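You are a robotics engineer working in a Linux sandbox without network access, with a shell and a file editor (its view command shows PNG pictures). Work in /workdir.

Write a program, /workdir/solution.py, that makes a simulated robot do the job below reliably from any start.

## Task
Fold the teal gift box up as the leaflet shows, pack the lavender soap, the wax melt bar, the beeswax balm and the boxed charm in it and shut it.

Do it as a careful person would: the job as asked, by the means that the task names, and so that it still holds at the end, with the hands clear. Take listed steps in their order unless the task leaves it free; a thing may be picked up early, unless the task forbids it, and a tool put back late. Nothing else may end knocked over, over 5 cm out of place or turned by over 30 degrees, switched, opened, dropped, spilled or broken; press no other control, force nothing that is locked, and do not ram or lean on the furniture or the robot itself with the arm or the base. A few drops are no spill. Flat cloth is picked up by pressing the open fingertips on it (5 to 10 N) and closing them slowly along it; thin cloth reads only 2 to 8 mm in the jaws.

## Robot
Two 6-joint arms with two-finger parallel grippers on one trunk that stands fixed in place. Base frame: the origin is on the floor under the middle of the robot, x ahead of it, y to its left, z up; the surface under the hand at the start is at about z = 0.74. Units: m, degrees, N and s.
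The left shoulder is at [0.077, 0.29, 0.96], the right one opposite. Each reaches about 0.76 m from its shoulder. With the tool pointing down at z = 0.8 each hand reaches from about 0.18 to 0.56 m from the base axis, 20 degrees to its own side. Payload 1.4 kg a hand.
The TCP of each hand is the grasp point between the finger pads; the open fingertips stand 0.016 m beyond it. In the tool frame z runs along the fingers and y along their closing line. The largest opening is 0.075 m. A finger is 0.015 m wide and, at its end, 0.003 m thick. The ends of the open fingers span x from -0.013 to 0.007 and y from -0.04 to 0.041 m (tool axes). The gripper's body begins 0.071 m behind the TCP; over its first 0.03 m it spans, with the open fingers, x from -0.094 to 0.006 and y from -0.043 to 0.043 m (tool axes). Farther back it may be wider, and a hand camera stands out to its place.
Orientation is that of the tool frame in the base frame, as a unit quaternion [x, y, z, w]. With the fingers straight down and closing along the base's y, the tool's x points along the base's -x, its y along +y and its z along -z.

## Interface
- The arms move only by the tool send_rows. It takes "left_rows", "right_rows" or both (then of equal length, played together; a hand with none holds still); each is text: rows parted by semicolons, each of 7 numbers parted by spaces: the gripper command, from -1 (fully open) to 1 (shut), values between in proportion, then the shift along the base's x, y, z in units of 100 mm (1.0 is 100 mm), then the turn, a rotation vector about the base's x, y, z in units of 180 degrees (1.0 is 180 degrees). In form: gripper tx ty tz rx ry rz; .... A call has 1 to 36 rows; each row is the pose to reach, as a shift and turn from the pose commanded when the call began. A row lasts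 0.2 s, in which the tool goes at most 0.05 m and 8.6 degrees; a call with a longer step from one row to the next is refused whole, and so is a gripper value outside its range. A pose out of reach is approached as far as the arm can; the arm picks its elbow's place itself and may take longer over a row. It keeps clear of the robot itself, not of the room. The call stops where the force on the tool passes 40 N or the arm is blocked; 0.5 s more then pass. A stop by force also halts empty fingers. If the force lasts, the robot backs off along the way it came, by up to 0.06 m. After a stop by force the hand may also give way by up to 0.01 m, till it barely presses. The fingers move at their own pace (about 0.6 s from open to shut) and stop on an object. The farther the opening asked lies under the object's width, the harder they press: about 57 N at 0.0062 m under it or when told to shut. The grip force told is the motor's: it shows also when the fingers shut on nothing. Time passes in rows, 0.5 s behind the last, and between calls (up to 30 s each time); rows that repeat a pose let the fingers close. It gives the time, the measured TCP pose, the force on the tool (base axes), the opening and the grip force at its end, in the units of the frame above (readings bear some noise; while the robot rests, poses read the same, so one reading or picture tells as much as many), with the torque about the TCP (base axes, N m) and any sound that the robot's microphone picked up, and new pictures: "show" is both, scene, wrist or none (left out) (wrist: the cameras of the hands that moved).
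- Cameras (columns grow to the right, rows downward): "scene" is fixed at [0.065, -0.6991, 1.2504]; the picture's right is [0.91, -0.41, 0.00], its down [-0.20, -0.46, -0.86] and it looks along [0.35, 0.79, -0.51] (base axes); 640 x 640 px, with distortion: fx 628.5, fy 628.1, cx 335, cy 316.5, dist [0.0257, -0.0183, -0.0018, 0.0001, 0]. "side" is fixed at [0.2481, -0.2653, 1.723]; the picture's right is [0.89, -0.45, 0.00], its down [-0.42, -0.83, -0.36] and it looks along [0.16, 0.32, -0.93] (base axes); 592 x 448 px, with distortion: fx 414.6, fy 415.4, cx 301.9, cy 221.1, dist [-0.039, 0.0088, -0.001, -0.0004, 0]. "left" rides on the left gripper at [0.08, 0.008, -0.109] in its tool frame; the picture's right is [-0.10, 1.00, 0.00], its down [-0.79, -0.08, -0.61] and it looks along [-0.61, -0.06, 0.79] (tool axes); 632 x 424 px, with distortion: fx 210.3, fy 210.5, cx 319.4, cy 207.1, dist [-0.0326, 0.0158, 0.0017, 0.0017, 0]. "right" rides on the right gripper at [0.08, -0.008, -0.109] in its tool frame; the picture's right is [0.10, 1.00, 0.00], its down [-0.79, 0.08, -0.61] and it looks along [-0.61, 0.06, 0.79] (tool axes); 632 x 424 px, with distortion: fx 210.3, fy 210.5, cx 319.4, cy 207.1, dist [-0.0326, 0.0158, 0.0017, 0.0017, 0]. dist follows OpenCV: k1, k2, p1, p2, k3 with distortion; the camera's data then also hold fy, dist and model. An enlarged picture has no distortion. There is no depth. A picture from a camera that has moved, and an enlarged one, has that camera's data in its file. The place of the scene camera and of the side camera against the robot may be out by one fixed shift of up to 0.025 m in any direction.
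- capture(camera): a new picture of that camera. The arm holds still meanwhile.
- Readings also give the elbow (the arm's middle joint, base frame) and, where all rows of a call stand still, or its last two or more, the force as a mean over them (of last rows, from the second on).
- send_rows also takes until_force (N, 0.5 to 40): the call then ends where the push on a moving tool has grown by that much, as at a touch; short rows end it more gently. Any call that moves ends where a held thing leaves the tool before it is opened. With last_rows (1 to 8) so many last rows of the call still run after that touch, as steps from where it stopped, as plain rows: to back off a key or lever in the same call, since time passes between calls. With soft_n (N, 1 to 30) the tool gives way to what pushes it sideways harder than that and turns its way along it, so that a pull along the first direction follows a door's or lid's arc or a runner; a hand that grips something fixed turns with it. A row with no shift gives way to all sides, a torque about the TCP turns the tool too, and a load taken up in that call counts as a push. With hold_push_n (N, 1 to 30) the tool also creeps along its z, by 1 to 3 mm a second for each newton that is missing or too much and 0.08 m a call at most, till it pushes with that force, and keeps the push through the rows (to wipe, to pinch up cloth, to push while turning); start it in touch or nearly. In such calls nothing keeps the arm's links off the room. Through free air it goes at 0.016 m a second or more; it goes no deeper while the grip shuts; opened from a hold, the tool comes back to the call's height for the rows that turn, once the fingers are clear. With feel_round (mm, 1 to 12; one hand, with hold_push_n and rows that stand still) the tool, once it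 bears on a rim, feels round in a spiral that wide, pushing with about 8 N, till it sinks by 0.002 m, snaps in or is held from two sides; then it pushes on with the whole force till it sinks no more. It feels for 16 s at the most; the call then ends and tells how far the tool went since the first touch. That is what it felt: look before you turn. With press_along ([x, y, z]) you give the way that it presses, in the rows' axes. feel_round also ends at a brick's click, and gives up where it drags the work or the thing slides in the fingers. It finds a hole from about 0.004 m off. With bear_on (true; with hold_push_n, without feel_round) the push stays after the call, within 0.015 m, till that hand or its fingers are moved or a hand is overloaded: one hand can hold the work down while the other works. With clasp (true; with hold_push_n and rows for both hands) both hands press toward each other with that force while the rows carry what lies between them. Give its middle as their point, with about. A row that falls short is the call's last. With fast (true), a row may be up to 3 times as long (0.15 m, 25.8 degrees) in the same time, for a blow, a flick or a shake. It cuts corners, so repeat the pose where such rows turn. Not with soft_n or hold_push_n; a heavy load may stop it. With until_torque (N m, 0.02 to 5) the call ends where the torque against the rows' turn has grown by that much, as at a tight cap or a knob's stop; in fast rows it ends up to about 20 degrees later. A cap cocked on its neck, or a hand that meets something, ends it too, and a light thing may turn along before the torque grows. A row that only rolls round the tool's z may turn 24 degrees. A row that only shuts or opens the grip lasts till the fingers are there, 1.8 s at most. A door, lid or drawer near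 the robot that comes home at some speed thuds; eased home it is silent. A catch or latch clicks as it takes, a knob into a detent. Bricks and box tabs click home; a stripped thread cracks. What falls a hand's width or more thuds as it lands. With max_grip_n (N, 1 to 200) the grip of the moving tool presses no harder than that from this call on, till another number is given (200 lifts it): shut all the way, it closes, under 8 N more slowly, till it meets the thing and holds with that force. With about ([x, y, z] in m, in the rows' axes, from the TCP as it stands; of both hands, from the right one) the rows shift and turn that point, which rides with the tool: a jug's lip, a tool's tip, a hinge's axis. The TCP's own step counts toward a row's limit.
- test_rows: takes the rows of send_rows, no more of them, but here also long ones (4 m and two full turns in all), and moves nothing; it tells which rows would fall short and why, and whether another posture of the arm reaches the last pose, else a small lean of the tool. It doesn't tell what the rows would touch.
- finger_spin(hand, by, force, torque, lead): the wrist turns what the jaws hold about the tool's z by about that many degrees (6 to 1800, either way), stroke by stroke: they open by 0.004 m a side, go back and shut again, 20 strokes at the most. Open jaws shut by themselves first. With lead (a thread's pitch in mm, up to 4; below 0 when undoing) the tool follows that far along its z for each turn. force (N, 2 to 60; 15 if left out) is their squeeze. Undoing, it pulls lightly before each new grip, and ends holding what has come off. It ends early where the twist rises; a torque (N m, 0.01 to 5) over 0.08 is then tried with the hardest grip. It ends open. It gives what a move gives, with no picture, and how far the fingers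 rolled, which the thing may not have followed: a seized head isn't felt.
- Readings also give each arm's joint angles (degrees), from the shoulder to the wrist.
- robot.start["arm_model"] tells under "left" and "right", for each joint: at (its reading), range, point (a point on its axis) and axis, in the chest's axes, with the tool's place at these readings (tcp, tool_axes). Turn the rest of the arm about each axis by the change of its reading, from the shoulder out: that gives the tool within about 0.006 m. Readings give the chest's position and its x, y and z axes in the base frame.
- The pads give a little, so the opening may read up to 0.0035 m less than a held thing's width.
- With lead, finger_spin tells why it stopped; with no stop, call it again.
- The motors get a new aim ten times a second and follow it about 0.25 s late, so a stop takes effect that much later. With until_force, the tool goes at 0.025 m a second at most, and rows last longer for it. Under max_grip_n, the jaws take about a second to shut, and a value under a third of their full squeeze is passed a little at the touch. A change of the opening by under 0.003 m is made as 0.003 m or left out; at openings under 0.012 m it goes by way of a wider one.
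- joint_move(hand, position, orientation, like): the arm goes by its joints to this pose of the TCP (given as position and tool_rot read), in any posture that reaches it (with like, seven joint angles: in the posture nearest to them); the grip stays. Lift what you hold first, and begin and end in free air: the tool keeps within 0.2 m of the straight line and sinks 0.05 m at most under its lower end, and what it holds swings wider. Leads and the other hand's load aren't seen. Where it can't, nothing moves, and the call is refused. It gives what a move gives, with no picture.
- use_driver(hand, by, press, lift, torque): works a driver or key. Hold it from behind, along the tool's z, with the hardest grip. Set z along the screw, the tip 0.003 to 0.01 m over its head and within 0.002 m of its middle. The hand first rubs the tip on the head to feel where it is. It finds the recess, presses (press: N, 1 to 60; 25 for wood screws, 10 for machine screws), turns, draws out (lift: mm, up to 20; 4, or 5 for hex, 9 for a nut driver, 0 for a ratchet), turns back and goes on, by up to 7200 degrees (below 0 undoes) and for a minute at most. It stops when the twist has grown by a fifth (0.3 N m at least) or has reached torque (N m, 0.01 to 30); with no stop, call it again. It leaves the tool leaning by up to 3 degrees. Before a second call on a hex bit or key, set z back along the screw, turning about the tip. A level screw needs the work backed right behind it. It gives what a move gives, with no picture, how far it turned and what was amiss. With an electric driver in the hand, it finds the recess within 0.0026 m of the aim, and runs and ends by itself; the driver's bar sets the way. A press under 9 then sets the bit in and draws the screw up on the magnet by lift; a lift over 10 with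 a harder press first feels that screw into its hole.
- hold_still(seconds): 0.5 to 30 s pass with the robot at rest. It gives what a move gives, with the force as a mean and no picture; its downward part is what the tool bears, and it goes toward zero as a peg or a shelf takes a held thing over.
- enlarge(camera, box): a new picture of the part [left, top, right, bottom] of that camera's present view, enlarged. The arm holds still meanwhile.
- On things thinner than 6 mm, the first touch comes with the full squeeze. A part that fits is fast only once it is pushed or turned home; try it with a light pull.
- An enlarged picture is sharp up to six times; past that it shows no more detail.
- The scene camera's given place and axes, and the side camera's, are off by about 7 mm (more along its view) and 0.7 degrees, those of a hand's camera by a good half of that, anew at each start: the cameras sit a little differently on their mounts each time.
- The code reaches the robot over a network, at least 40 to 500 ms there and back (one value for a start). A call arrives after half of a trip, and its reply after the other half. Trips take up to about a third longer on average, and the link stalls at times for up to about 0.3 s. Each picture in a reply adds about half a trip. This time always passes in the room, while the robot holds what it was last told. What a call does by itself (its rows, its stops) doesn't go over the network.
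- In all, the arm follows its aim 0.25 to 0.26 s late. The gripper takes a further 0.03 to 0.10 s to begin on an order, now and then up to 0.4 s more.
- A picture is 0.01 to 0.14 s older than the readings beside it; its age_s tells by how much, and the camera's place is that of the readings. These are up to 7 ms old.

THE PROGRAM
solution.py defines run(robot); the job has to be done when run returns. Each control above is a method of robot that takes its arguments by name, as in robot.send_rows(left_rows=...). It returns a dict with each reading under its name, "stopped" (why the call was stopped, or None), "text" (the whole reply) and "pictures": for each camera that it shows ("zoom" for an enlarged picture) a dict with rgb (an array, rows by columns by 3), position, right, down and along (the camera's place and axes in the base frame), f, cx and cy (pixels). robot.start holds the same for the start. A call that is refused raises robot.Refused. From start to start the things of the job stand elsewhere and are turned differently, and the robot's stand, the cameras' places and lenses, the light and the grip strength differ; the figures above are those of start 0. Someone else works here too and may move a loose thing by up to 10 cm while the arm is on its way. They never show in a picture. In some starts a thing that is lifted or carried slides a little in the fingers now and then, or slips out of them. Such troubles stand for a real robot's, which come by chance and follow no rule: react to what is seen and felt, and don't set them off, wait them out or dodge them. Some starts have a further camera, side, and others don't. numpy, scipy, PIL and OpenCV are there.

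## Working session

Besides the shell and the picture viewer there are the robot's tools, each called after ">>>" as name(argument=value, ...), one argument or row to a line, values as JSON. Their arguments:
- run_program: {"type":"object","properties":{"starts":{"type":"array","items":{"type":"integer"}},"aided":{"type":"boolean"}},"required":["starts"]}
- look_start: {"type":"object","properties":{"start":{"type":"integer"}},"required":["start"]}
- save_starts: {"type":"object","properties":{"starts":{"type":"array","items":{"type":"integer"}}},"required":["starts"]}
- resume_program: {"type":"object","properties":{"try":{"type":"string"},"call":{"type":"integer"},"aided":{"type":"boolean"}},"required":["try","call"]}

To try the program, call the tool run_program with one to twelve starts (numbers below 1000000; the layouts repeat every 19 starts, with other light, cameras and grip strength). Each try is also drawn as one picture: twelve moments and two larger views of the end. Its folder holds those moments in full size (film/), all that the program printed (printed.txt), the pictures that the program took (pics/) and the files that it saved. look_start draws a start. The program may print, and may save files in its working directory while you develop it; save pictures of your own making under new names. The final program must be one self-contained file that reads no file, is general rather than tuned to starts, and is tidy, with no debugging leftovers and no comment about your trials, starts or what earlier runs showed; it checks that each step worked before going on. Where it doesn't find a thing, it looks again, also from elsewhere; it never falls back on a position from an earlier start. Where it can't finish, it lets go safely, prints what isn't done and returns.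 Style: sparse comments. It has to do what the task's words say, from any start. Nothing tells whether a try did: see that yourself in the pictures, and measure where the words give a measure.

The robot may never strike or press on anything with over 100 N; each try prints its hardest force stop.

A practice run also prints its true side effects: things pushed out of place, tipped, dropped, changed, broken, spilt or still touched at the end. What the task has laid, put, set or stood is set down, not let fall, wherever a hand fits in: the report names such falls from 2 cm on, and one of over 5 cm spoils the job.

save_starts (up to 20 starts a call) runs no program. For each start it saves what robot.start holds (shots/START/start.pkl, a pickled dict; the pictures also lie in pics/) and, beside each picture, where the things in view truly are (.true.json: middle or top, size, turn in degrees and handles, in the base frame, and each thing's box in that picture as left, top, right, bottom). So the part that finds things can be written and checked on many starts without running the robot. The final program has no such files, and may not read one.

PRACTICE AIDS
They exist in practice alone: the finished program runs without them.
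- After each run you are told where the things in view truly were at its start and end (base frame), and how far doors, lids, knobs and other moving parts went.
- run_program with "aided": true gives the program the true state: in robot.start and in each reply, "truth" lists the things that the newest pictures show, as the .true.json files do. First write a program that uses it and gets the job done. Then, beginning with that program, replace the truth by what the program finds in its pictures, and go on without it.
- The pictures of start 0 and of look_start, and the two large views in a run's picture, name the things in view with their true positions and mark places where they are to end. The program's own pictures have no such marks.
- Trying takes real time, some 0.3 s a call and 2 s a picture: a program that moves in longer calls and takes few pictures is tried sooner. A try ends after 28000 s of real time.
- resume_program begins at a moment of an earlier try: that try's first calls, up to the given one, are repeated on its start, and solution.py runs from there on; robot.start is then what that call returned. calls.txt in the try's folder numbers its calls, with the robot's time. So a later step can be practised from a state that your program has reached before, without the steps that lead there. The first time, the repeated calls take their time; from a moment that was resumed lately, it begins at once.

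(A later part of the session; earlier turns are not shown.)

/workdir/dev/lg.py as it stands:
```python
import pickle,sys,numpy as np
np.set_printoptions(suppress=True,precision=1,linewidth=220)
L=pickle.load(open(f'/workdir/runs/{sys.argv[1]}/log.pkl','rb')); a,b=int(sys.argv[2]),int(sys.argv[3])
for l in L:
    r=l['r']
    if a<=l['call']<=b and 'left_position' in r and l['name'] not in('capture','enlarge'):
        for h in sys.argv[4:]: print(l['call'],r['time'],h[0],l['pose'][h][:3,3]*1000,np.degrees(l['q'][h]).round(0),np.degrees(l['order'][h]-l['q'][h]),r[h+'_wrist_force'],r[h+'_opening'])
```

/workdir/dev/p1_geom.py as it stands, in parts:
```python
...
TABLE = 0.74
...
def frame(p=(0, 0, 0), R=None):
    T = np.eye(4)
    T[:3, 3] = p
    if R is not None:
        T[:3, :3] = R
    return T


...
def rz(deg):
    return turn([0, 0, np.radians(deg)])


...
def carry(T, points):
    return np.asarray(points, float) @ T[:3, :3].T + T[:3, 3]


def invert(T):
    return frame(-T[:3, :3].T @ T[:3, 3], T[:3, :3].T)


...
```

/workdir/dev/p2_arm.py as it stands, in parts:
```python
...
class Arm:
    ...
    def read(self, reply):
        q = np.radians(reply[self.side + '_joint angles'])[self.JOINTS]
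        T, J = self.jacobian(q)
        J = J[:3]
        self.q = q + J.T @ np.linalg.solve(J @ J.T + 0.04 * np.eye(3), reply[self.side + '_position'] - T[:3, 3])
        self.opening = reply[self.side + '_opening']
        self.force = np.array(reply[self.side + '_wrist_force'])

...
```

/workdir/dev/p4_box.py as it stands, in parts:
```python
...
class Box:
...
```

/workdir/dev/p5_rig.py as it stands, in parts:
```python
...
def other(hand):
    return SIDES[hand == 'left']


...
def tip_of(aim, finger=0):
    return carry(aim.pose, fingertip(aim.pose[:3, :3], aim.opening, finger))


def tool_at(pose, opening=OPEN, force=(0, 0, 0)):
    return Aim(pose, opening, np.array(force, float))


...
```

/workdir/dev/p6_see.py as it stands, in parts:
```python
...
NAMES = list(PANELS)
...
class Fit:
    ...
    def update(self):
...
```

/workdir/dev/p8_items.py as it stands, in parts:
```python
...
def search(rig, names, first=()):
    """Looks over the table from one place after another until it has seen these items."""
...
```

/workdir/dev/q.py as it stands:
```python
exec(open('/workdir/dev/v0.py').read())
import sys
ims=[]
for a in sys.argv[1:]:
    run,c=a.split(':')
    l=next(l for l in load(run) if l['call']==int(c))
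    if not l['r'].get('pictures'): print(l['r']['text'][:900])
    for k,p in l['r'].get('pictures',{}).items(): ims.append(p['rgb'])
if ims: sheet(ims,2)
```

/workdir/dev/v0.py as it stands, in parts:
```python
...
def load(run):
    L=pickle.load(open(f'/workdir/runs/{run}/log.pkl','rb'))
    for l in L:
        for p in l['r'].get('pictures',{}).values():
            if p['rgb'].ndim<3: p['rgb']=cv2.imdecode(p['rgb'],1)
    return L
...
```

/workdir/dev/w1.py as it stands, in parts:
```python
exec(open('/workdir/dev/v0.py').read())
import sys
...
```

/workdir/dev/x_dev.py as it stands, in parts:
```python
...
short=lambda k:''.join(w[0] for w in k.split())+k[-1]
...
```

```bash
cd /workdir; ls runs | tail -15; ls runs/068_start31; sed -n '/raise_back/,$p' runs/068_start31/out.txt | grep -v ' look ' | cut -c1-200 | head -90
```

```text
067_start7
067_start8
067_start9
068_start19
068_start20
068_start21
068_start22
068_start24
068_start25
068_start29
068_start31
068_start32
068_start34
068_start35
068_start37
calls.txt
clear_table.pkl
film
film.png
fold_ears.pkl
fold_flap.pkl
fold_front.pkl
fold_sides.pkl
fold_wings.pkl
log.pkl
looks.pkl
out.txt
pack.pkl
pics
printed.txt
raise_back.pkl
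solution.py
survey.pkl
checkpoint raise_back call 468 t 1050.1
468 shift lavender soap left Carry 1.0 [ 0.35 -0.01  0.74]
470   sight lavender soap 0.92 [-2. 11.  0.]
475   gripped 0.0436
478   held 0.57 [  0.66  -6.56  -0.13  -0.38   0.45 -24.86]
485   sight lavender soap 0.95 [-2.  3. -1.]
485 shift wax melt bar left Carry 0.89 [0.42 0.05 0.74]
487   sight wax melt bar 0.86 [-0. 12.  0.]
492   gripped 0.0356
495   held 0.77 [ 7.49 -0.67 -0.1   0.    0.    0.  ]
502   sight wax melt bar 0.85 [ 1.  2. -0.]
502 shift boxed charm right Carry 1.0 [0.34 0.05 0.74]
505   sight boxed charm 0.87 [-1. -0.  0.]
510   gripped 0.0356
513   held 0.45 [ 6.    0.44 -0.01 -0.    0.   -1.24]
520   sight boxed charm 0.38 [7. 4. 1.]
534   sight boxed charm 0.39 [ 1.  3. -4.]
536   sight boxed charm 0.41 [ 5.  7. -5.]
536 shift beeswax balm right Carry 1.0 [ 0.42 -0.01  0.74]
539   sight beeswax balm 0.8 [-3. -0. 67.]
544   gripped 0.0464
547   held 0.22 [-3.93  4.07 -0.01  0.    0.    0.  ]
554   sight beeswax balm 0.58 [ 2. -0. 67.]
554   sight beeswax balm 0.58 [ 2. -0. 67.]
556   sight lavender soap 0.78 [-6.  7. -0.]
556   sight wax melt bar 0.73 [-3.  3. -0.]
556   sight beeswax balm 0.42 [-5.  0. 68.]
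556   sight beeswax balm 0.41 [-6.  2. 67.]
556   sight boxed charm 0.35 [-1. -3.  8.]
568   sight boxed charm 0.39 [ 1.  2. -4.]
570   sight boxed charm 0.38 [ 5.  8. -4.]
Mishap: the boxed charm is not seen
592 mishap [0.384, 0.016, 0.741] 179.0 0 fwl=89 wtp=80 iwl=98 bwl=40 lfp=58 lfer=89 lber=89 llwg=100 rlwg=101
614 studied 6 
614 shift lavender soap right Carry 0.44 [ 0.35 -0.01  0.74]
616   sight lavender soap 0.76 [-0.  3. -0.]
621   gripped 0.0436
624   held 0.75 [ 2.18 -0.81 -0.02 -0.02 -0.01 -1.24]
631   sight lavender soap 0.94 [-2.  2.  0.]
633   sight lavender soap 0.88 [-6.  3. -1.]
633   sight wax melt bar 0.39 [-66.   3.   4.]
633   sight boxed charm 0.56 [-4.  4. -2.]
635   sight wax melt bar 0.74 [ 0.  6. -0.]
635   sight beeswax balm 0.74 [-3.  1. 68.]
checkpoint pack call 635 t 1371.2
642 shut left 1.0 ('front wall', 108, 0, 1, 8) ('back wall', 180, 0, -1, 8)
649 ajar [0.383, 0.025, 0.741] 180.0 0 bwl=90 ld=65 rber=90
654   nudged 4.5 -5.484284473209616
656 tucked [0.384, 0.025, 0.741] 180.0 0 ld=71 lfp=121 rfer=89
661 over [0.384, 0.027, 0.741] 180.0 0 bwl=86 ld=77 lfp=65
663 flush [0.384, 0.027, 0.741] 180.0 0 ld=91 lfp=1
677 studied 5 bwl=50/50 ld=51/52 lfp=30/26
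Mishap: the lid has sprung open
678 mishap [0.384, 0.027, 0.741] 180.0 0 bwl=49 ld=52 lfp=26
698 studied 5 bwl=49/50 ld=51/52 lfp=29/26
705 shut left 1.0 ('front wall', 108, 0, 1, 8) ('back wall', 180, 0, -1, 35)
712 ajar [0.389, 0.088, 0.741] -174.0 0 wtp=82 iwl=96 bwl=70 ld=60 lfp=28 rber=98 rlwg=104
717   nudged 4.5 -6.644928747272461
719 tucked [0.387, 0.115, 0.741] -174.0 0 bwl=44 ld=69 lfp=101 rse=91 rber=90 rlwg=101
724 over [0.393, 0.127, 0.741] -179.0 0 bwl=42 ld=49 lfp=58 lse=91
726 flush [0.397, 0.133, 0.741] 178.0 0 bwl=38 ld=52
740 studied 5 bwl=40/42 ld=49/46 lfp=54/55
Mishap: the lid has sprung open
741 mishap [0.397, 0.133, 0.741] 179.0 0 lfp=55
761 studied 5 bwl=40/42 ld=48/46 lfp=54/55
761 haul left right side 0.88
766   grip 0.0024
Mishap: no hand can fold the back wall
778 mishap [0.381, 0.023, 0.741] -180.0 0 rse=89
799 studied 5 bwl=40/39 ld=39/43 lfp=57/55
Mishap: no hand can fold the back wall
806 mishap [0.382, 0.023, 0.741] -180.0 0 
827 studied 5 bwl=41/39 ld=39/43 lfp=57/55
Mishap: no hand can fold the back wall
835 mishap [0.382, 0.022, 0.741] -180.0 0 
856 studied 5 bwl=40/39 ld=39/43 lfp=57/55
Mishap: no hand can fold the back wall
864 mishap [0.382, 0.022, 0.741] -180.0 0 
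885 studied 5 bwl=40/39 ld=39/43 lfp=57/55
Mishap: no hand can fold the back wall
893 mishap [0.382, 0.022, 0.741] -180.0 0 
914 studied 5 bwl=40/39 ld=39/43 lfp=57/55
Mishap: no hand can fold the back wall
922 mishap [0.383, 0.021, 0.741] 180.0 0 
GAVE UP shut_lid
933 end [0.383, 0.02, 0.741] 179.0 0 fwl=89 wtp=82 iwl=96 bwl=39 ld=43 lfp=55 lfer=89 llwg=100 rfer=89 rlwg=101
```

```bash
cd /workdir; for d in runs/068_start* runs/067_start*; do echo $d $(grep -E "ajar|tucked|nudged| over |flush" $d/out.txt | head -8 | sed -E 's/\[[^]]*\] -?[0-9.]+ [0-9]+//; s/(\.[0-9])[0-9]+/\1/g' | tr '\n' '|'); done | cut -c1-230; cat dev/v0.py; python3 dev/lg.py 068_start31 642 664 left right | cut -c1-200
```

```text
runs/068_start19 536 ajar fwl=89 wtp=82 iwl=96 bwl=90 ld=71 lfp=58 lber=90 llwg=101 rber=90 rlwg=101|541 nudged 4.5 -2.7|543 tucked bwl=86 ld=83 lfp=108 lfer=89 rfer=89|548 over lfp=91|550 flush ld=92 lfp=86|
runs/068_start20 542 ajar bwl=90 ld=68 lber=90 rber=90|547 nudged 4.5 -4.8|549 tucked bwl=86 ld=81 lfp=106|554 over lfp=91|556 flush ld=92 lfp=86|
runs/068_start21 596 ajar fwl=89 wtp=80 iwl=98 bwl=90 ld=71 lfp=58 llwg=101 rlwg=101|601 nudged 4.5 -2.6|603 tucked ld=76 lfp=109 lfer=89 rfer=89|608 over ld=79 lfp=95|610 flush bwl=87 ld=92 lfp=87|
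runs/068_start22 602 ajar bwl=90 ld=70 lfp=58 lber=90 llwg=101 rlwg=101|607 nudged 4.5 -3.6|609 tucked bwl=88 ld=80 lfp=104|614 over bwl=86 ld=83 lfp=91|616 flush ld=92 lfp=86|
runs/068_start24 670 ajar fwl=89 wtp=79 iwl=99 bwl=90 ld=72 lfp=58 lber=90 llwg=100 rber=90 rlwg=100|675 nudged 4.5 -1.6|677 tucked bwl=86 ld=82 lfp=102 lfer=89 rfer=89|682 over ld=84 lfp=91|684 flush ld=92 lfp=86|
runs/068_start25
runs/068_start29 594 ajar fwl=89 wtp=82 iwl=96 bwl=90 ld=71 lfp=59 lber=90 llwg=100 rber=90 rlwg=100|599 nudged 4.5 -1.8|601 tucked bwl=86 ld=83 lfp=100 lfer=89 rfer=89|606 over lfp=91|608 flush ld=92 lfp=86|
runs/068_start31 649 ajar bwl=90 ld=65 rber=90|654 nudged 4.5 -5.4|656 tucked ld=71 lfp=121 rfer=89|661 over bwl=86 ld=77 lfp=65|663 flush ld=91 lfp=1|712 ajar wtp=82 iwl=96 bwl=70 ld=60 lfp=28 rber=98 rlwg=104|717 nudged 4.5 -6.6
runs/068_start32
runs/068_start34
runs/068_start35 654 ajar fwl=89 wtp=80 iwl=98 bwl=90 ld=69 lfp=58 rber=90 rlwg=99|659 nudged 4.5 -2.9|661 tucked bwl=86 ld=82 lfp=105 lfer=89 lber=89 rfer=89|666 over lfp=91|668 flush ld=92 lfp=86|
runs/068_start37 549 ajar bwl=90 ld=72 lber=91 rber=90|554 nudged 4.5 -1.6|556 tucked bwl=88 ld=81 lfp=101|561 over ld=83 lfp=92|563 flush ld=92 lfp=86 lber=89|
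runs/067_start1
runs/067_start10
runs/067_start11 609 ajar fwl=89 wtp=80 iwl=98 bwl=90 ld=71 lfp=58 lber=90 llwg=100 rber=90 rlwg=100|614 nudged 4.5 -1.7|616 tucked bwl=87 ld=81 lfp=104 lfer=89 rfer=89|621 over ld=83 lfp=92|623 flush ld=92 lfp=86|
runs/067_start12
runs/067_start13
runs/067_start14 728 ajar ld=72 lber=90 rber=90 rlwg=88|733 nudged 4.5 -2.1|735 tucked bwl=88 ld=81 lfp=104|739 over ld=82 lfp=92|741 flush ld=93 lfp=86|
runs/067_start17 605 ajar fwl=89 wtp=81 iwl=97 bwl=90 ld=71 lfp=57 lber=90 llwg=99 rber=90 rlwg=101|610 nudged 4.5 -4.5|612 tucked bwl=86 ld=81 lfp=104 lfer=89 rfer=89|615 over lfp=91|617 flush ld=93 lfp=86|
runs/067_start4 645 ajar fwl=89 wtp=82 iwl=97 bwl=90 ld=69 lfp=58 lber=90 rber=90 rlwg=98|650 nudged 4.5 -4.7|652 tucked ld=77 lfp=107 lfer=89 rfer=89|657 over bwl=87 ld=81 lfp=93|659 flush ld=92 lfp=86|
runs/067_start5
runs/067_start7 735 ajar bwl=90 ld=71 lber=90 rber=90|740 nudged 4.5 -2.7|742 tucked bwl=87 ld=81 lfp=103|746 over ld=82 lfp=91|748 flush ld=92 lfp=86|
runs/067_start8 660 ajar wtp=85 iwl=93 bwl=90 ld=69 lfp=58 lber=90 llwg=99 rber=90 rlwg=100|665 nudged 4.5 -3.5|667 tucked bwl=88 ld=80 lfp=105|671 over bwl=86 ld=84 lfp=91|673 flush ld=93 lfp=86|
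runs/067_start9 624 ajar fwl=89 wtp=81 iwl=97 bwl=90 ld=70 lfp=61 lber=90 llwg=98 rber=90 rlwg=100|629 nudged 4.5 -2.6|631 tucked bwl=86 ld=82 lfp=101 lfer=89 rfer=89|636 over lfp=91|638 flush ld=92 lfp=86|
exec(open('/workdir/solution.py').read())
import glob
def draw(view,box,z=1.5):
    im=cv2.resize(view.rgb.astype('u1'),None,fx=z,fy=z); m=expected_marks(view,box)
    if len(m.owner):
        o,f=responses(view,m,2)
        for p,s,r in zip(m.pixel,m.stripe,f.max(1)): cv2.circle(im,tuple(int(v) for v in (p+.5)*z),1,((255,255,0) if s else (255,255,255)) if r>0.3 else (255,0,0),-1)
    return im
def sheet(ims,cols,out='/tmp/m.png'):
    h=max(i.shape[0] for i in ims); w=max(i.shape[1] for i in ims); S=np.zeros((h*((len(ims)+cols-1)//cols),w*cols,3),'u1')
    for k,i in enumerate(ims): S[k//cols*h:k//cols*h+i.shape[0],k%cols*w:k%cols*w+i.shape[1]]=i
    cv2.imwrite(out,S[...,::-1])
def wrist_views(run,ck):
    g=Dev.resume(None,ck); L=pickle.load(open(f'/workdir/runs/{run}/log.pkl','rb')); op={h:0 for h in SIDES}
    for k,l in enumerate(L):
        for h in SIDES: op[h]=l['r'].get(h+'_opening',op[h])
        for h,pic in l['r'].get('pictures',{}).items():
            if h in SIDES and l['name']=='capture':
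                for m in L[k:k+2]: g.take(m['r'])
                bl=np.vstack([body(g.arms[s],l['q'][s],op[s]) for s in SIDES]); pose=l['pose'][h]@l['mount'][h]
                bl=bl[np.linalg.norm(bl[:,:3]-pose[:3,3],axis=1)>bl[:,3]+0.03]
                yield l['call'],h,View(pic,pose,bl),g.true_box(),l
            else: g.take(l['r'])
def load(run):
    L=pickle.load(open(f'/workdir/runs/{run}/log.pkl','rb'))
    for l in L:
        for p in l['r'].get('pictures',{}).values():
            if p['rgb'].ndim<3: p['rgb']=cv2.imdecode(p['rgb'],1)
    return L
def replay(run):
    L={l['call']:l for l in load(run)}
    for k in pickle.load(open(f'/workdir/runs/{run}/looks.pkl','rb')):
        g=Watcher.__new__(Watcher); g.arms={}; g.clutter={}
        for h,d in k['arms'].items(): g.arms[h]=Arm.__new__(Arm); g.arms[h].__dict__.update(d)
        g.box=Box(*k['box']); g.covariance=k['cov']; r=L[k['call']]['r']; g.call=lambda *a,r=r,**kw:r
        yield k,g,r
def exact_box(T,call):
    P=[];Q=[]; b=T['teal gift box']; ang={n:t['now'] for n,t in T.items() if 'now' in t}
    return Box(frame([*b['centre'][:2],TABLE],rz(b['yaw']+90)),ang)
642 1385.1 l [386.5 102.4 790.3] [ 16.  35. 113.  17.  59.  24.] [ 0.3  2.4  1.4  0.9  3.8 -0.7] [0.8, 0.4, 10.5] 0.0144
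642 1385.1 r [ 330.6 -298.6  928.8] [ -1.  10. 106.  64.  88.   3.] [-0.5 -1.4  0.8 -0.5  0.6 -0.9] [3.6, 0.1, 0.9] 0.0748
643 1387.8 l [386.5 102.4 790.3] [ 16.  35. 113.  17.  59.  24.] [ 0.3  2.4  1.4  0.9  3.8 -0.7] [1.4, 2.6, 11.1] 0.0144
643 1387.8 r [ 377.  -263.3  827.9] [-13.  29. 114.  37.  48.  -5.] [-0.3  0.9  0.6 -0.7 -1.3 -0.5] [1.2, 0.0, 0.8] 0.0426
644 1392.7 l [386.5 102.4 790.3] [ 16.  35. 113.  16.  59.  24.] [ 0.3  2.4  1.3  1.   3.8 -0.7] [0.7, 1.8, 10.0] 0.0144
644 1392.7 r [381.8 -14.8 913.6] [30. 24. 96. 39. 70. 40.] [ 0.4  1.3 -1.3  0.2  1.   1.2] [-2.9, -2.8, -0.2] 0.0
645 1396.0 l [386.5 102.4 790.2] [ 16.  35. 113.  16.  59.  24.] [ 0.3  2.4  1.3  1.   3.8 -0.7] [-0.5, 0.8, 10.1] 0.0144
645 1396.0 r [383.5 -45.4 825.7] [ 26.  29. 109.  21.  69.  37.] [ 0.2  1.8  0.8 -0.8  1.2  0.2] [-1.5, 0.0, 2.6] 0.075
646 1398.4 l [390.9 146.1 805.9] [ 10.  32. 113.  23.  57.  17.] [-0.3 -1.5  0.8  1.  -1.2 -1.1] [3.0, 0.5, -0.8] 0.0156
646 1398.4 r [383.9 -44.9 825.1] [ 26.  29. 109.  21.  69.  37.] [ 0.1  1.7  0.8 -0.5  1.2  0.2] [0.0, -0.5, 2.9] 0.075
647 1399.7 l [394.6 139.2 840. ] [ 12.  28. 110.  29.  61.  17.] [ 0.3 -1.  -0.8  2.2  1.7  0.8] [0.1, -0.1, -1.7] 0.0
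647 1399.7 r [383.9 -44.9 825. ] [ 26.  29. 109.  21.  69.  37.] [ 0.1  1.7  0.8 -0.5  1.1  0.2] [-0.8, -0.9, 2.7] 0.075
648 1401.8 l [391.5 141.9 839.3] [ 12.  27. 110.  31.  62.  17.] [ 0.3 -0.9 -0.7  1.   0.7  0.4] [-0.6, 1.0, -2.1] 0.0
648 1401.8 r [384.1 -36.6 809.9] [ 28.  32. 109.  19.  71.  38.] [ 0.5  1.7 -0.9 -0.2  1.2  0.8] [-2.6, -3.5, 3.0] 0.0748
650 1404.3 l [385.3 116.8 831. ] [ 16.  29. 109.  29.  65.  22.] [ 0.9  1.  -1.4 -1.2 -0.8  1.3] [-3.7, 3.4, -0.4] 0.0
650 1404.3 r [384.1 -36.6 809.9] [ 28.  32. 109.  19.  71.  38.] [ 0.5  1.7 -0.9 -0.2  1.2  0.8] [-2.9, -3.0, 3.5] 0.0748
651 1405.4 l [384.8 110.8 824.2] [ 17.  30. 109.  28.  65.  23.] [ 0.9  0.9  0.1 -1.5 -1.   1.2] [-1.0, 2.4, 0.9] 0.0
651 1405.4 r [383.8 -35.9 810.1] [ 28.  32. 108.  19.  71.  38.] [ 0.8  1.6 -1.  -1.2  0.1  0.9] [-3.1, -4.6, 2.1] 0.0748
652 1406.5 l [384.5 103.3 819.9] [ 18.  31. 109.  27.  65.  24.] [ 1.   0.9  0.1 -1.9 -1.7  1.6] [-0.1, 3.0, 0.1] 0.0
652 1406.5 r [383.7 -35.4 810.3] [ 28.  32. 108.  19.  71.  38.] [ 1.   1.5 -1.2 -2.1 -0.9  1.2] [-3.1, -5.2, 2.3] 0.0748
653 1407.6 l [384.7  94.3 816.9] [ 19.  32. 109.  25.  65.  25.] [ 1.2  0.5 -1.  -2.3 -2.8  1.7] [-3.7, 3.5, 0.4] 0.0
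653 1407.6 r [384.1 -32.6 811.3] [ 28.  32. 108.  19.  71.  38.] [ 1.1  1.5 -1.3 -2.8 -1.8  1.1] [-2.9, -5.4, 3.1] 0.0748
654 1409.1 l [384.8  87.8 817.6] [ 20.  32. 108.  25.  64.  26.] [ 1.   0.4 -1.2 -2.4 -3.   1.3] [-3.9, 4.0, -0.6] 0.0
654 1409.1 r [384.7 -29.2 812.3] [ 29.  32. 108.  18.  71.  39.] [ 0.9  1.5 -1.2 -2.2 -1.5  0.8] [-3.4, -5.2, 2.9] 0.0748
655 1411.2 l [384.5  87.3 803.9] [ 20.  33. 110.  22.  64.  26.] [ 0.3  0.8  0.1 -2.3 -3.4  0.1] [0.3, 3.1, 0.0] 0.0
655 1411.2 r [384.9 -26.6 805.2] [ 29.  33. 108.  17.  70.  39.] [ 0.9  1.9  0.6 -2.  -0.6  0.8] [-0.4, -2.7, 4.0] 0.0748
657 1414.1 l [386.4 118.8 808.8] [ 16.  32. 111.  25.  64.  21.] [-0.6 -1.5  0.7  0.4 -1.3 -0.5] [2.8, -0.2, -1.5] 0.0
657 1414.1 r [385.8 -26.9 804.6] [ 29.  33. 108.  16.  70.  39.] [0.3 1.9 1.  0.3 1.8 0.1] [0.5, -0.6, 3.0] 0.075
658 1417.3 l [383.1  93.8 847.4] [31. 37. 86. 56. 96. 31.] [ 0.4  0.5 -1.3 -0.7 -1.6  0.8] [-2.3, 1.7, -0.8] 0.0156
658 1417.3 r [385.1 -30.  803.5] [ 28.  33. 108.  17.  70.  39.] [ 0.6  1.8  0.9 -0.2  1.8  0.2] [0.8, -0.6, 3.1] 0.075
659 1418.8 l [386.5  80.9 851.1] [32. 36. 86. 54. 93. 31.] [ 0.4 -1.2 -1.7 -0.3 -0.7  0.6] [0.1, -0.5, -2.1] 0.0158
659 1418.8 r [385.3 -29.8 803.1] [ 28.  33. 109.  17.  70.  39.] [ 0.5  1.8  0.9 -0.   1.7  0.2] [0.6, -0.6, 2.7] 0.075
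660 1420.3 l [389.7  80.1 854.5] [31. 36. 85. 54. 93. 31.] [ 0.4 -1.4 -0.9  0.6  0.6 -0.6] [-0.3, 0.2, -2.0] 0.0158
660 1420.3 r [385.3 -29.5 803.1] [ 28.  33. 109.  17.  70.  39.] [ 0.5  1.8  0.9 -0.   1.6  0.2] [-0.1, -0.3, 2.8] 0.075
662 1425.8 l [384.9  84.7 808.3] [32. 40. 91. 47. 94. 31.] [ 0.1  4.1  2.1 -3.1  0.5 -0.3] [0.0, 1.1, 12.9] 0.0152
662 1425.8 r [384.3 -28.3 791.9] [ 29.  35. 109.  15.  71.  39.] [ 0.2  1.1  0.7 -1.1  0.3  0.4] [0.3, -0.8, 1.2] 0.075
664 1428.8 l [390.5  82.1 862.3] [31. 35. 85. 56. 94. 31.] [ 0.3 -1.2 -1.   1.5  0.  -0.2] [-0.6, 0.7, -1.0] 0.0158
664 1428.8 r [384.5 -34.7 846.1] [ 28.  28. 105.  26.  71.  38.] [-0.3 -1.7 -0.9  1.2  0.4 -0.8] [-0.3, 0.2, -3.0] 0.075
```

```bash
cd /workdir; python3 dev/q.py 068_start31:649 068_start31:656 068_start31:661 068_start31:678
```

```text
(no output)
```

View /tmp/m.png

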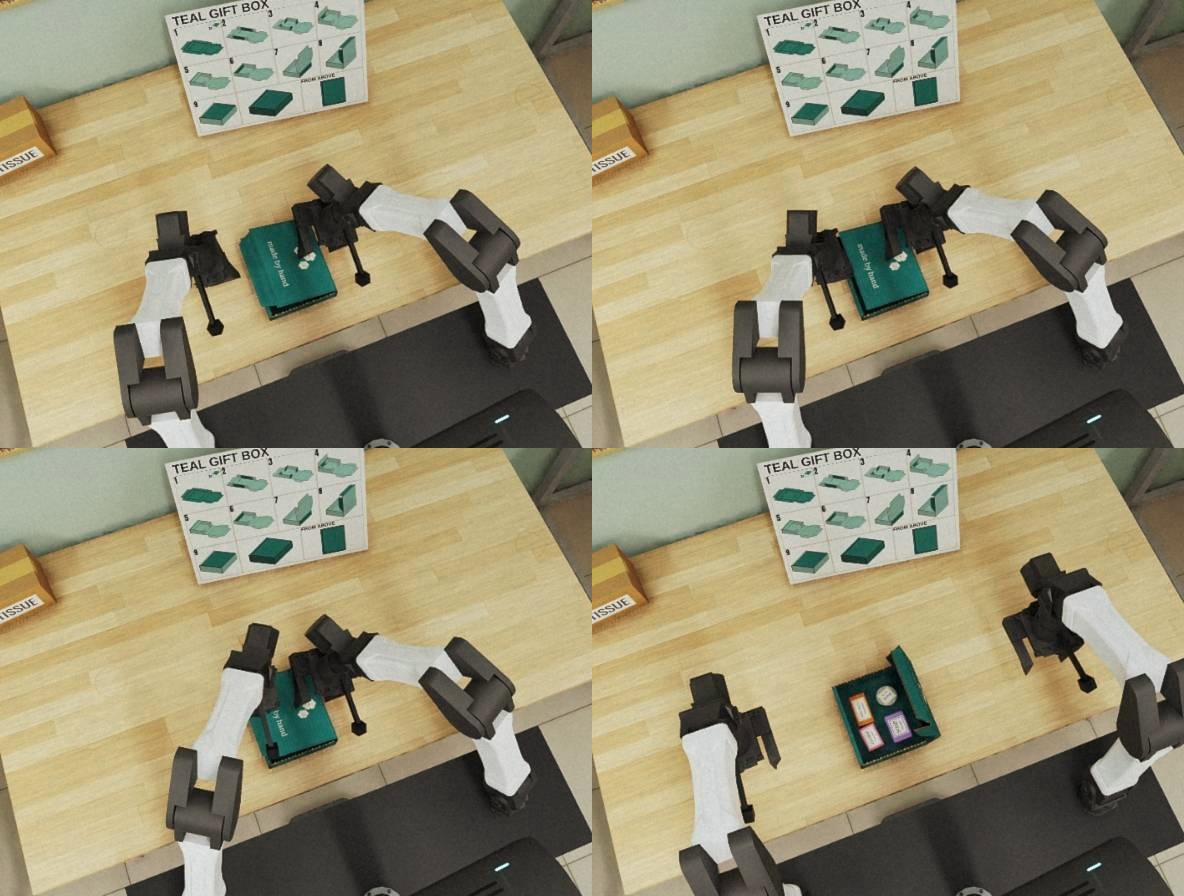

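```bash
cd /workdir; cat > dev/l1.py <<'E'
exec(open('/workdir/dev/v0.py').read())
import re
for d in sorted(glob.glob('/workdir/runs/06[78]_start*')):
    t=open(d+'/out.txt').read()
    m=re.search(r"shut (\w+) .*\('back wall', 180, 0, (-?1), (-?\d+)\)",t)
    if not m: continue
    back=other(m[1]); f=int(m[2])
    L={l['call']:l for l in pickle.load(open(d+'/log.pkl','rb'))}
    out=[]
    for w in ('ajar','tucked','over'):
        c=int(re.search(r'(\d+) '+w,t)[1]); l=L[c-1]; T={x['name'].replace('teal gift box ',''):x for x in L[c]['r']['truth']}
        op=l['r'][back+'_opening']; b=T['teal gift box']; B=Box(frame([*b['centre'][:2],TABLE],rz(b['yaw']+90)))
        tip=carry(invert(B.pose),tip_of(tool_at(l['pose'][back],op),-f))*1000
        ft=carry(invert(B.pose),tip_of(tool_at(l['pose'][m[1]],0),0))*1000
        ang=np.degrees(np.arctan2(tip[2]-46.4-2,tip[0]-76.5))
        out.append('%s %.0f/%.0f (%.0f,%.0f) F(%.0f,%.0f)'%(w,ang,T['lid']['now']+T['back wall']['now'],tip[0],tip[2],ft[0],ft[2]))
    print(d[-11:],*out)
E
python3 dev/l1.py
```

```text
067_start11 ajar 162/162 (11,69) F(-119,83) tucked 169/169 (7,62) F(-64,52) over 170/170 (9,60) F(-65,97)
067_start14 ajar 160/163 (16,70) F(-112,84) tucked 167/169 (13,64) F(-59,52) over 168/170 (13,62) F(-61,97)
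067_start17 ajar 161/162 (15,70) F(-115,84) tucked 167/168 (9,64) F(-60,53) over 168/169 (10,62) F(-63,98)
/067_start4 ajar 161/160 (12,71) F(-120,86) tucked 168/167 (6,64) F(-62,52) over 170/169 (7,61) F(-66,99)
/067_start7 ajar 161/162 (17,69) F(-113,85) tucked 167/168 (13,63) F(-58,52) over 169/169 (14,61) F(-61,98)
/067_start8 ajar 160/160 (15,71) F(-116,84) tucked 167/168 (7,64) F(-62,52) over 170/171 (10,60) F(-62,98)
/067_start9 ajar 162/161 (10,70) F(-120,83) tucked 170/170 (6,61) F(-65,52) over 170/170 (8,60) F(-68,96)
068_start19 ajar 161/162 (17,69) F(-114,85) tucked 168/169 (11,63) F(-59,54) over 169/170 (11,61) F(-62,98)
068_start20 ajar 160/159 (16,71) F(-114,83) tucked 167/168 (7,64) F(-62,53) over 169/169 (8,62) F(-64,97)
068_start21 ajar 158/162 (22,70) F(-109,85) tucked 165/167 (17,65) F(-53,53) over 167/169 (18,62) F(-56,98)
068_start22 ajar 162/161 (9,70) F(-121,83) tucked 168/168 (4,64) F(-66,52) over 169/169 (6,62) F(-67,97)
068_start24 ajar 164/163 (5,68) F(-124,85) tucked 170/170 (2,62) F(-70,52) over 172/171 (3,59) F(-73,98)
068_start29 ajar 162/162 (13,69) F(-120,86) tucked 169/169 (8,62) F(-64,52) over 170/170 (8,61) F(-65,99)
068_start31 ajar 158/156 (20,71) F(-109,85) tucked 164/162 (10,67) F(-54,50) over 165/164 (15,65) F(-53,98)
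068_start35 ajar 161/160 (16,70) F(-115,84) tucked 169/169 (7,62) F(-63,53) over 170/170 (9,60) F(-64,98)
068_start37 ajar 161/163 (18,69) F(-115,85) tucked 168/170 (11,63) F(-61,51) over 169/171 (12,61) F(-61,99)
```

```bash
cd /workdir; python3 dev/lg.py 068_start31 699 712 left right | cut -c1-160; sed -n '/^698/,/^712/p' runs/068_start31/out.txt | cut -c1-160
```

```text
699 1527.8 l [328.8 302.6 928.3] [  1.  13. 103.  68.  89.   2.] [-0.1  0.9 -0.8  0.5  0.5 -0.4] [-2.4, -0.4, -0.5] 0.075
699 1527.8 r [ 329.4 -299.4  929.2] [ -1.  10. 106.  64.  88.   3.] [ 0.2  0.9 -0.7  0.4  0.6  0.5] [-1.6, -0.6, -0.8] 0.075
700 1530.9 l [385.7 118.7 825.9] [ 14.  29. 112.  24.  58.  22.] [-0.1  0.6  0.7 -0.5 -1.   0.4] [-0.8, 0.1, 1.3] 0.036
700 1530.9 r [ 329.6 -299.2  929.3] [ -1.  10. 106.  64.  88.   3.] [ 0.2  0.9 -0.6  0.4  0.6  0.5] [-2.7, -0.4, -1.0] 0.075
702 1533.7 l [383.2 117.9 802.2] [ 14.  33. 114.  19.  58.  22.] [ 0.3  0.6  0.8 -1.   0.4  0.4] [0.3, 0.1, 1.6] 0.012
702 1533.7 r [ 329.8 -299.   929.4] [ -1.  10. 106.  64.  88.   3.] [ 0.1  0.9 -0.6  0.4  0.6  0.5] [-1.9, 0.5, -0.1] 0.075
703 1535.7 l [384.  117.4 802.3] [ 14.  32. 114.  19.  58.  22.] [ 0.2 -1.5  0.6 -0.9 -0.6 -0.4] [3.4, 0.0, -1.5] 0.015
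703 1535.7 r [ 329.9 -299.   929.4] [ -1.  10. 106.  64.  88.   3.] [ 0.1  0.9 -0.6  0.4  0.5  0.5] [-1.8, -0.6, -0.7] 0.075
704 1537.7 l [384.9 117.3 805.9] [ 14.  32. 114.  19.  58.  22.] [ 0.2 -1.3  0.4  0.6 -0.6 -0.2] [3.1, -0.3, -1.9] 0.012
704 1537.7 r [ 329.9 -299.   929.4] [ -1.  10. 106.  64.  88.   3.] [ 0.1  0.9 -0.6  0.4  0.5  0.5] [-1.7, -0.9, 0.2] 0.075
705 1540.0 l [383.5 115.8 797.4] [ 14.  33. 115.  17.  58.  23.] [ 0.8  3.2  1.6 -0.6  4.3 -0.6] [0.0, 4.1, 12.8] 0.0108
705 1540.0 r [ 330.  -298.8  929.3] [ -1.  10. 105.  64.  88.   3.] [ 0.1  0.8 -0.5  0.4  0.5  0.4] [-2.3, -0.7, -0.7] 0.075
706 1543.6 l [383.5 115.8 797.4] [ 14.  33. 115.  17.  58.  23.] [ 0.8  3.2  1.6 -0.6  4.3 -0.6] [0.6, 3.7, 12.4] 0.0108
706 1543.6 r [ 376.7 -107.4  925.3] [ 21.  -5. 135.   5.  78.  40.] [ 0.1 -1.1  0.9 -0.9 -0.7  0.4] [3.1, 1.1, 0.3] 0.033
707 1546.9 l [383.4 115.7 797.4] [ 14.  33. 115.  17.  58.  23.] [ 0.8  3.2  1.6 -0.5  4.3 -0.7] [0.7, 3.6, 12.6] 0.0108
707 1546.9 r [375.3  -1.1 912.4] [ 40.   9. 121.   7.  93.  51.] [ 0.4  1.2 -1.3  0.9  0.9  0.7] [-3.3, -3.1, 0.0] 0.0
708 1550.2 l [388.  117.9 797. ] [ 14.  33. 115.  16.  58.  23.] [ 1.2  3.1  1.5  0.5  4.2 -0.7] [0.0, 5.3, 12.7] 0.0108
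708 1550.2 r [405.7 -41.6 847.6] [ 34.  16. 134. -18.  95.  48.] [ 1.7  3.8  1.1  1.9 -3.2 -0.6] [-4.1, -10.3, 13.1] 0.0746
709 1552.6 l [387.9 156.9 806.1] [  8.  31. 115.  22.  57.  16.] [-0.5 -1.5  0.8  1.2 -1.3 -1.3] [2.6, -0.6, -1.3] 0.0172
709 1552.6 r [388.8 -34.9 826.8] [ 36.  18. 134. -16.  93.  48.] [ 0.3  1.2  1.1  0.9 -1.6 -0.7] [1.1, -1.4, 2.5] 0.075
710 1553.9 l [390.8 150.8 839.1] [ 10.  26. 112.  29.  61.  16.] [ 0.1 -1.  -1.   2.5  1.5  0.5] [-1.6, -0.1, -1.2] 0.0
710 1553.9 r [388.5 -34.9 826.6] [ 36.  18. 134. -16.  93.  48.] [ 0.3  1.2  1.1  0.8 -1.6 -0.7] [0.9, -1.7, 2.8] 0.075
711 1556.0 l [386.6 153.2 838.4] [ 10.  26. 112.  30.  62.  17.] [ 0.1 -1.  -0.8  0.9  0.8  0.3] [-0.6, 1.4, -2.0] 0.0
711 1556.0 r [374.8 -29.  803. ] [ 38.  22. 133. -16.  94.  48.] [ 0.6  1.1 -0.7  0.9 -0.1  0.6] [-1.8, -3.8, 1.4] 0.0748
698  look l 394/426  
698  look l 271/313  
698  look r 335/354  
698  look r 180/183  
698  look l 334/369  
698 studied 5 bwl=49/50 ld=51/52 lfp=29/26
701  look l 224/247 [-1  3 -1] 
705 shut left 1.0 ('front wall', 108, 0, 1, 8) ('back wall', 180, 0, -1, 35)
712 ajar [0.389, 0.088, 0.741] -174.0 0 wtp=82 iwl=96 bwl=70 ld=60 lfp=28 rber=98 rlwg=104
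```

```bash
cd /workdir; cat > dev/l2.py <<'E'
exec(open('/workdir/dev/v0.py').read())
import re,sys
for d in sorted(glob.glob('/workdir/runs/'+sys.argv[1]+'_start*')):
    o=[]
    for ck in sys.argv[2:]:
        try: k=pickle.load(open(d+'/'+ck+'.pkl','rb'))
        except Exception: continue
        T=k['truth']; A=k['box'][1]
        o.append(' '.join('%s=%.0f/%.0f'%(short(n),A[n],T[n]['now']) for n in NAMES if ('ear' in n or 'side' in n) and n in T))
    print(d[-11:],' || '.join(o))
E
python3 dev/l2.py '06[78]' fold_ears fold_wings | cut -c1-200; sed -n '/checkpoint fold_sides/,/checkpoint fold_ears/p' runs/068_start25/out.txt | cut -c1-140
```

```text
/067_start1 
067_start10 
067_start11 lse=90/90 lfer=80/81 lber=87/88 rse=89/91 rfer=77/80 rber=86/86 || lse=90/91 lfer=80/81 lber=86/88 rse=91/91 rfer=82/80 rber=86/86
067_start12 
067_start13 
067_start14 lse=87/87 lfer=80/81 lber=87/87 rse=91/91 rfer=80/83 rber=83/84 || lse=87/87 lfer=80/81 lber=86/87 rse=92/91 rfer=85/83 rber=84/84
067_start17 lse=88/89 lfer=81/82 lber=78/79 rse=90/91 rfer=76/77 rber=83/86 || lse=87/88 lfer=81/82 lber=76/79 rse=90/91 rfer=78/77 rber=85/86
/067_start4 lse=90/91 lfer=79/80 lber=79/79 rse=91/92 rfer=80/82 rber=84/84 || lse=91/91 lfer=80/80 lber=78/79 rse=90/92 rfer=83/82 rber=84/84
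/067_start5 
/067_start7 lse=89/89 lfer=78/79 lber=86/86 rse=91/91 rfer=78/81 rber=84/88 || lse=90/90 lfer=78/79 lber=84/86 rse=90/91 rfer=79/81 rber=89/87
/067_start8 lse=91/91 lfer=81/81 lber=87/87 rse=90/91 rfer=79/81 rber=81/82 || lse=91/91 lfer=80/81 lber=87/87 rse=87/91 rfer=83/81 rber=82/82
/067_start9 lse=90/90 lfer=82/83 lber=85/85 rse=88/90 rfer=76/78 rber=78/78 || lse=91/90 lfer=82/83 lber=86/85 rse=88/90 rfer=80/78 rber=78/78
068_start19 lse=90/91 lfer=80/82 lber=91/91 rse=90/90 rfer=79/81 rber=85/89 || lse=90/91 lfer=80/82 lber=90/91 rse=90/90 rfer=82/81 rber=88/89
068_start20 lse=90/91 lfer=80/81 lber=83/83 rse=89/90 rfer=82/84 rber=87/88 || lse=89/90 lfer=80/81 lber=82/83 rse=89/90 rfer=85/84 rber=87/88
068_start21 lse=89/90 lfer=81/82 lber=90/90 rse=89/90 rfer=78/81 rber=85/89 || lse=89/90 lfer=82/82 lber=89/90 rse=88/90 rfer=79/80 rber=88/89
068_start22 lse=91/91 lfer=78/80 lber=84/84 rse=90/91 rfer=77/80 rber=85/89 || lse=90/91 lfer=78/80 lber=83/84 rse=91/91 rfer=82/80 rber=89/89
068_start24 lse=88/89 lfer=79/80 lber=81/81 rse=89/90 rfer=79/81 rber=78/79 || lse=87/88 lfer=79/80 lber=82/81 rse=87/90 rfer=81/81 rber=78/79
068_start25 lse=89/90 lfer=75/77 lber=74/75 rse=90/90 rfer=77/80 rber=74/74 || lse=89/89 lfer=75/77 lber=74/75 rse=86/90 rfer=82/80 rber=74/74
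068_start29 lse=88/90 lfer=80/81 lber=82/83 rse=89/91 rfer=83/84 rber=86/89 || lse=87/89 lfer=80/81 lber=81/82 rse=91/91 rfer=86/84 rber=89/89
068_start31 lse=89/89 lfer=81/83 lber=90/90 rse=90/90 rfer=78/79 rber=84/91 || lse=88/89 lfer=81/83 lber=88/90 rse=89/90 rfer=81/79 rber=90/91
068_start32 
068_start34 lse=73/74 lfer=77/77 lber=81/82 rse=89/90 rfer=78/80 rber=82/83 || lse=71/72 lfer=76/77 lber=81/82 rse=90/90 rfer=79/80 rber=84/83
068_start35 lse=90/91 lfer=79/80 lber=96/96 rse=90/91 rfer=77/79 rber=83/86 || lse=90/91 lfer=80/80 lber=95/96 rse=89/91 rfer=79/79 rber=85/86
068_start37 lse=89/89 lfer=82/83 lber=91/91 rse=89/90 rfer=79/81 rber=85/88 || lse=89/89 lfer=83/83 lber=90/91 rse=89/90 rfer=82/81 rber=88/88
checkpoint fold_sides call 198 t 331.9
left back ear left 0.87 (-75, array([-10.57,   5.68,   0.  ])) pin 0.81 14 [150. -40.] [ 0.27  0.33 -0.9 ]
201  look r 179/182 [ 1  2 -1] 
205  look l 110/113 [ 4  0 -1] 
213  look l 150/160 [5 1 0] lber=75/75
left front ear left 0.75 (-120, array([ 7.59, -6.51, -0.  ])) pin 0.91 14 [ 25. -35.] [-0.09  0.33 -0.94]
216  look r 312/318 [0 1 0] 
220  look l 130/133 [3 1 0] 
228  look l 248/253 [5 2 0] lfer=75/77
right back ear right 0.87 (-75, array([-10.58,  -5.66,   0.  ])) pin 0.81 14 [150.  40.] [ 0.26 -0.33 -0.91]
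231  look l 164/166 [ 1  2 -1] 
235  look r 140/144 [2 6 0] 
243  look r 151/158 [ 2  4 -1] rber=74/74
right front ear right 0.76 (-120, array([-0., -0.,  0.])) pin 0.98 14 [25. 35.] [-0.06 -0.16 -0.98]
246  look l 332/336 [1 5 0] 
250  look r 117/120 [4 5 0] 
258  look r 226/239 [ 4  5 -1] rfer=77/80
checkpoint fold_ears call 258 t 455.2
```

```bash
cd /workdir; sed -n '/checkpoint clear_table/,/checkpoint fold_ears/p' runs/068_start34/out.txt | cut -c1-140
```

```text
checkpoint clear_table call 77 t 131.6
77 slide left 0.79 [0.06 0.   0.  ] [-0.02 -0.06  0.    0.    0.    0.  ]
79  look l 189/221 [-2  2  1] 
85  look l 182/210 [-3  2  0] 
85   missed by [ -6.33 -11.32   0.     0.     0.     0.49]
pry left side left 1.0 (0, 1, 8) pin 0.83 21 [105. -65.] [-0.01  0.17 -0.98]
88  look r 139/149 [1 2 0] 
92  look l 179/184 [1 4 0] 
100   rolled 0.0534 [ 0.9 12.5 26.8]
101   rolled 0.0514 [ 0.4 11.7 26.3]
105  look l 150/160 [-1  4  0] lse=11/12
left side left 1.0 (0, 1, 8) pin 0.93 22 [  0. -25.] [ 0.1   0.14 -0.98]
109  look r 216/228 [0 4 0] 
113  look l 159/174 [1 4 0] 
129  look l 224/231 [1 7 0] lse=93/95
129 haul left left side 1.0
132  look l 220/236 [0 7 0] 
134   grip 0.0024
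138  look l 121/134 [-2  4  1] 
pry right side right 1.0 (0, -1, 8) pin 0.78 21 [105.  65.] [ 0.12 -0.25 -0.96]
140  look l 137/149 [-1  4  1] 
144  look r 197/206 [1 6 1] 
152   rolled 0.0534 [ -1.2 -12.6  26.8]
153   rolled 0.048 [ -0.7 -13.2  24.5]
157  look r 171/174 [0 5 1] rse=13/13
right side right 1.0 (0, -1, 8) pin 0.93 22 [ 0. 25.] [ 0.05 -0.17 -0.98]
161  look l 215/230 [-1  5  1] 
165  look r 202/207 [1 6 1] 
181  look r 268/275 [2 2 1] rse=87/88
checkpoint fold_sides call 181 t 332.0
left back ear left 0.87 (-75, array([-10.6 ,   5.62,   0.  ])) pin 0.81 14 [150. -40.] [ 0.1   0.42 -0.9 ]
183  look r 176/178 [-1  5  1] 
187  look l 116/119 [0 2 1] 
196  look l 156/163 [-1  3  1] lber=83/82
left front ear left 0.76 (-120, array([-0.,  0.,  0.])) pin 0.98 14 [ 25. -35.] [-0.05  0.17 -0.98]
199  look r 209/213 [-2  4  0] 
203  look l 124/127 [0 2 0] 
211  look l 245/251 [1 3 1] lfer=75/77
right back ear right 0.89 (-60, array([-0., -0.,  0.])) pin 0.8 14 [150.  40.] [ 0.28 -0.33 -0.9 ]
214  look l 163/168 [-1  6  0] 
218  look r 89/91 [-2  6  0] 
226  look r 199/204 [-1  2  0] rber=82/83
right front ear right 0.71 (-120, array([-9.05, -7.88,  0.  ])) pin 0.98 14 [25. 35.] [-0.06 -0.16 -0.98]
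229  look l 249/256 [-2  5  0] 
233  look r 121/123 [1 6 1] 
241  look r 237/241 [3 4 0] rfer=78/80
checkpoint fold_ears call 241 t 453.2
```

```bash
cd /workdir; cat > dev/l3.py <<'E'
exec(open('/workdir/dev/v0.py').read())
import sys
run,a,b=sys.argv[1],int(sys.argv[2]),int(sys.argv[3]); told={}
for l in pickle.load(open(f'/workdir/runs/{run}/log.pkl','rb')):
    if a<=l['call']<=b and l['r'].get('pictures'):
        T={x['name'].replace('teal gift box ',''):x for x in l['r'].get('truth',[])}
        s=' '.join('%s=%.0f'%(short(n),T[n]['now']) for n in NAMES if n in T and 'now' in T[n] and abs(T[n]['now']-told.get(n,0))>1.5 and not told.update({n:T[n]['now']}))
        if s: print(l['call'],s)
E
python3 dev/l3.py 068_start34 100 365;  python3 dev/lg.py 068_start34 186 211 left | cut -c1-160
```

```text
105 lse=12
129 lse=95 lfer=-42 lber=-42
157 rse=13
181 rse=88 rfer=-41 rber=-41
196 lse=85 lber=82
211 lse=74 lfer=77
226 rse=83 rber=83
241 rse=90 rfer=80
269 llwg=18
291 llwg=101
310 rlwg=16
332 rlwg=101
357 fwl=23 rfer=85
186 343.6 l [464.5 133.9 818.8] [10. 40. 94. 39. 71. 85.] [ 0.1  0.9  1.2 -1.5  0.8  1. ] [1.1, -0.2, 1.1] 0.0
188 345.5 l [458.7 134.5 769.7] [11. 45. 98. 30. 72. 86.] [-0.1  1.5  0.5 -1.5  0.6  0.6] [1.3, 0.1, 1.2] 0.0
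189 349.5 l [445.5  55.  779.8] [23. 48. 86. 43. 79. 97.] [ 0.6 -1.2 -0.9  3.3  0.5  0.5] [2.5, -0.3, -2.8] 0.0
190 350.8 l [440.6  58.6 783. ] [25. 49. 82. 49. 85. 99.] [ 0.5  1.2 -0.2  3.4  0.3  0.6] [-1.7, 1.4, 0.7] 0.0
191 352.0 l [434.4  63.5 783.6] [ 26.  49.  81.  53.  88. 100.] [ 0.4 -1.2  1.8  2.   0.4  0.3] [6.3, -2.1, 0.7] 0.0
192 353.2 l [432.7  64.8 783.1] [ 26.  49.  81.  53.  88. 100.] [ 0.5 -1.   1.3  2.3  0.3  0.3] [5.6, -2.1, 0.0] 0.0
193 356.9 l [432.4  65.  782.9] [ 26.  49.  82.  52.  88. 100.] [ 0.4 -1.   1.3  2.3  0.2  0.3] [4.7, -1.1, -0.5] 0.0
194 359.9 l [479.7  68.1 814.6] [18. 46. 85. 40. 74. 95.] [-0.2 -1.6 -0.7  0.6 -0.8 -0.8] [-1.3, 0.1, -0.5] 0.0
195 362.2 l [479.7  68.2 815.1] [18. 46. 85. 40. 74. 95.] [-0.2 -1.6 -0.6  0.5 -0.8 -0.8] [-0.8, 0.0, -2.3] 0.0
197 366.8 l [331.9 298.3 930.2] [ -0.  13. 103.  67.  87.   3.] [-0.2 -1.   0.7  1.1  0.8 -2.8] [3.2, 0.0, 0.6] 0.075
198 368.6 l [328.2 300.9 929.7] [ -0.  13. 103.  67.  87.   1.] [-0.1 -1.   0.4  0.5  0.6 -0.7] [3.0, 0.1, 0.3] 0.075
200 369.9 l [328.2 301.  929.6] [ -0.  13. 103.  67.  87.   1.] [-0.1 -1.   0.4  0.5  0.6 -0.7] [2.9, -0.8, 0.6] 0.075
201 371.6 l [327.9 301.1 929.6] [ -0.  13. 103.  67.  87.   1.] [-0.1 -1.   0.4  0.5  0.6 -0.7] [2.9, 0.4, 1.4] 0.075
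202 375.0 l [279.9 138.1 819.2] [ 16.  11. 141.  21.  70.  78.] [-0.  -0.7  0.6 -1.  -0.9  0.4] [3.4, 0.5, -0.8] 0.011
204 376.9 l [266.8 134.7 787.1] [ 15.  19. 142.  14.  65.  76.] [ 1.3  4.   0.9 -7.6  4.3  0.1] [-2.0, 13.6, 21.0] 0.0
205 381.1 l [305.7  49.1 791.6] [ 38.  21. 130.  15.  89.  97.] [ 0.1  1.2 -0.9  0.5  2.4  1.1] [-2.1, 0.6, 2.0] 0.0
206 382.3 l [317.7  54.4 788.6] [ 41.  24. 124.  22. 100. 100.] [ 0.2  1.2 -0.7  0.9  2.3  0.9] [-2.5, 2.3, 0.6] 0.0
207 383.5 l [320.   57.7 788.8] [ 41.  24. 124.  23. 101. 100.] [-0.3  1.4 -0.6  1.5  0.2 -0.9] [-2.0, 2.2, 1.7] 0.0
208 387.1 l [319.9  57.7 788.8] [ 41.  24. 124.  23. 101. 100.] [-0.3  1.4 -0.6  1.4  0.2 -0.9] [-2.3, 1.0, 1.9] 0.0
209 390.2 l [264.7  68.1 818.1] [ 31.  12. 139.  16.  73.  93.] [-0.5 -1.  -1.1  1.1 -0.6 -0.9] [-0.9, 0.1, -1.5] 0.0
210 392.2 l [264.5  68.4 818.2] [ 31.  12. 139.  16.  73.  93.] [-0.5 -1.  -1.1  0.9 -0.6 -0.9] [-0.4, -0.1, -1.5] 0.0
```

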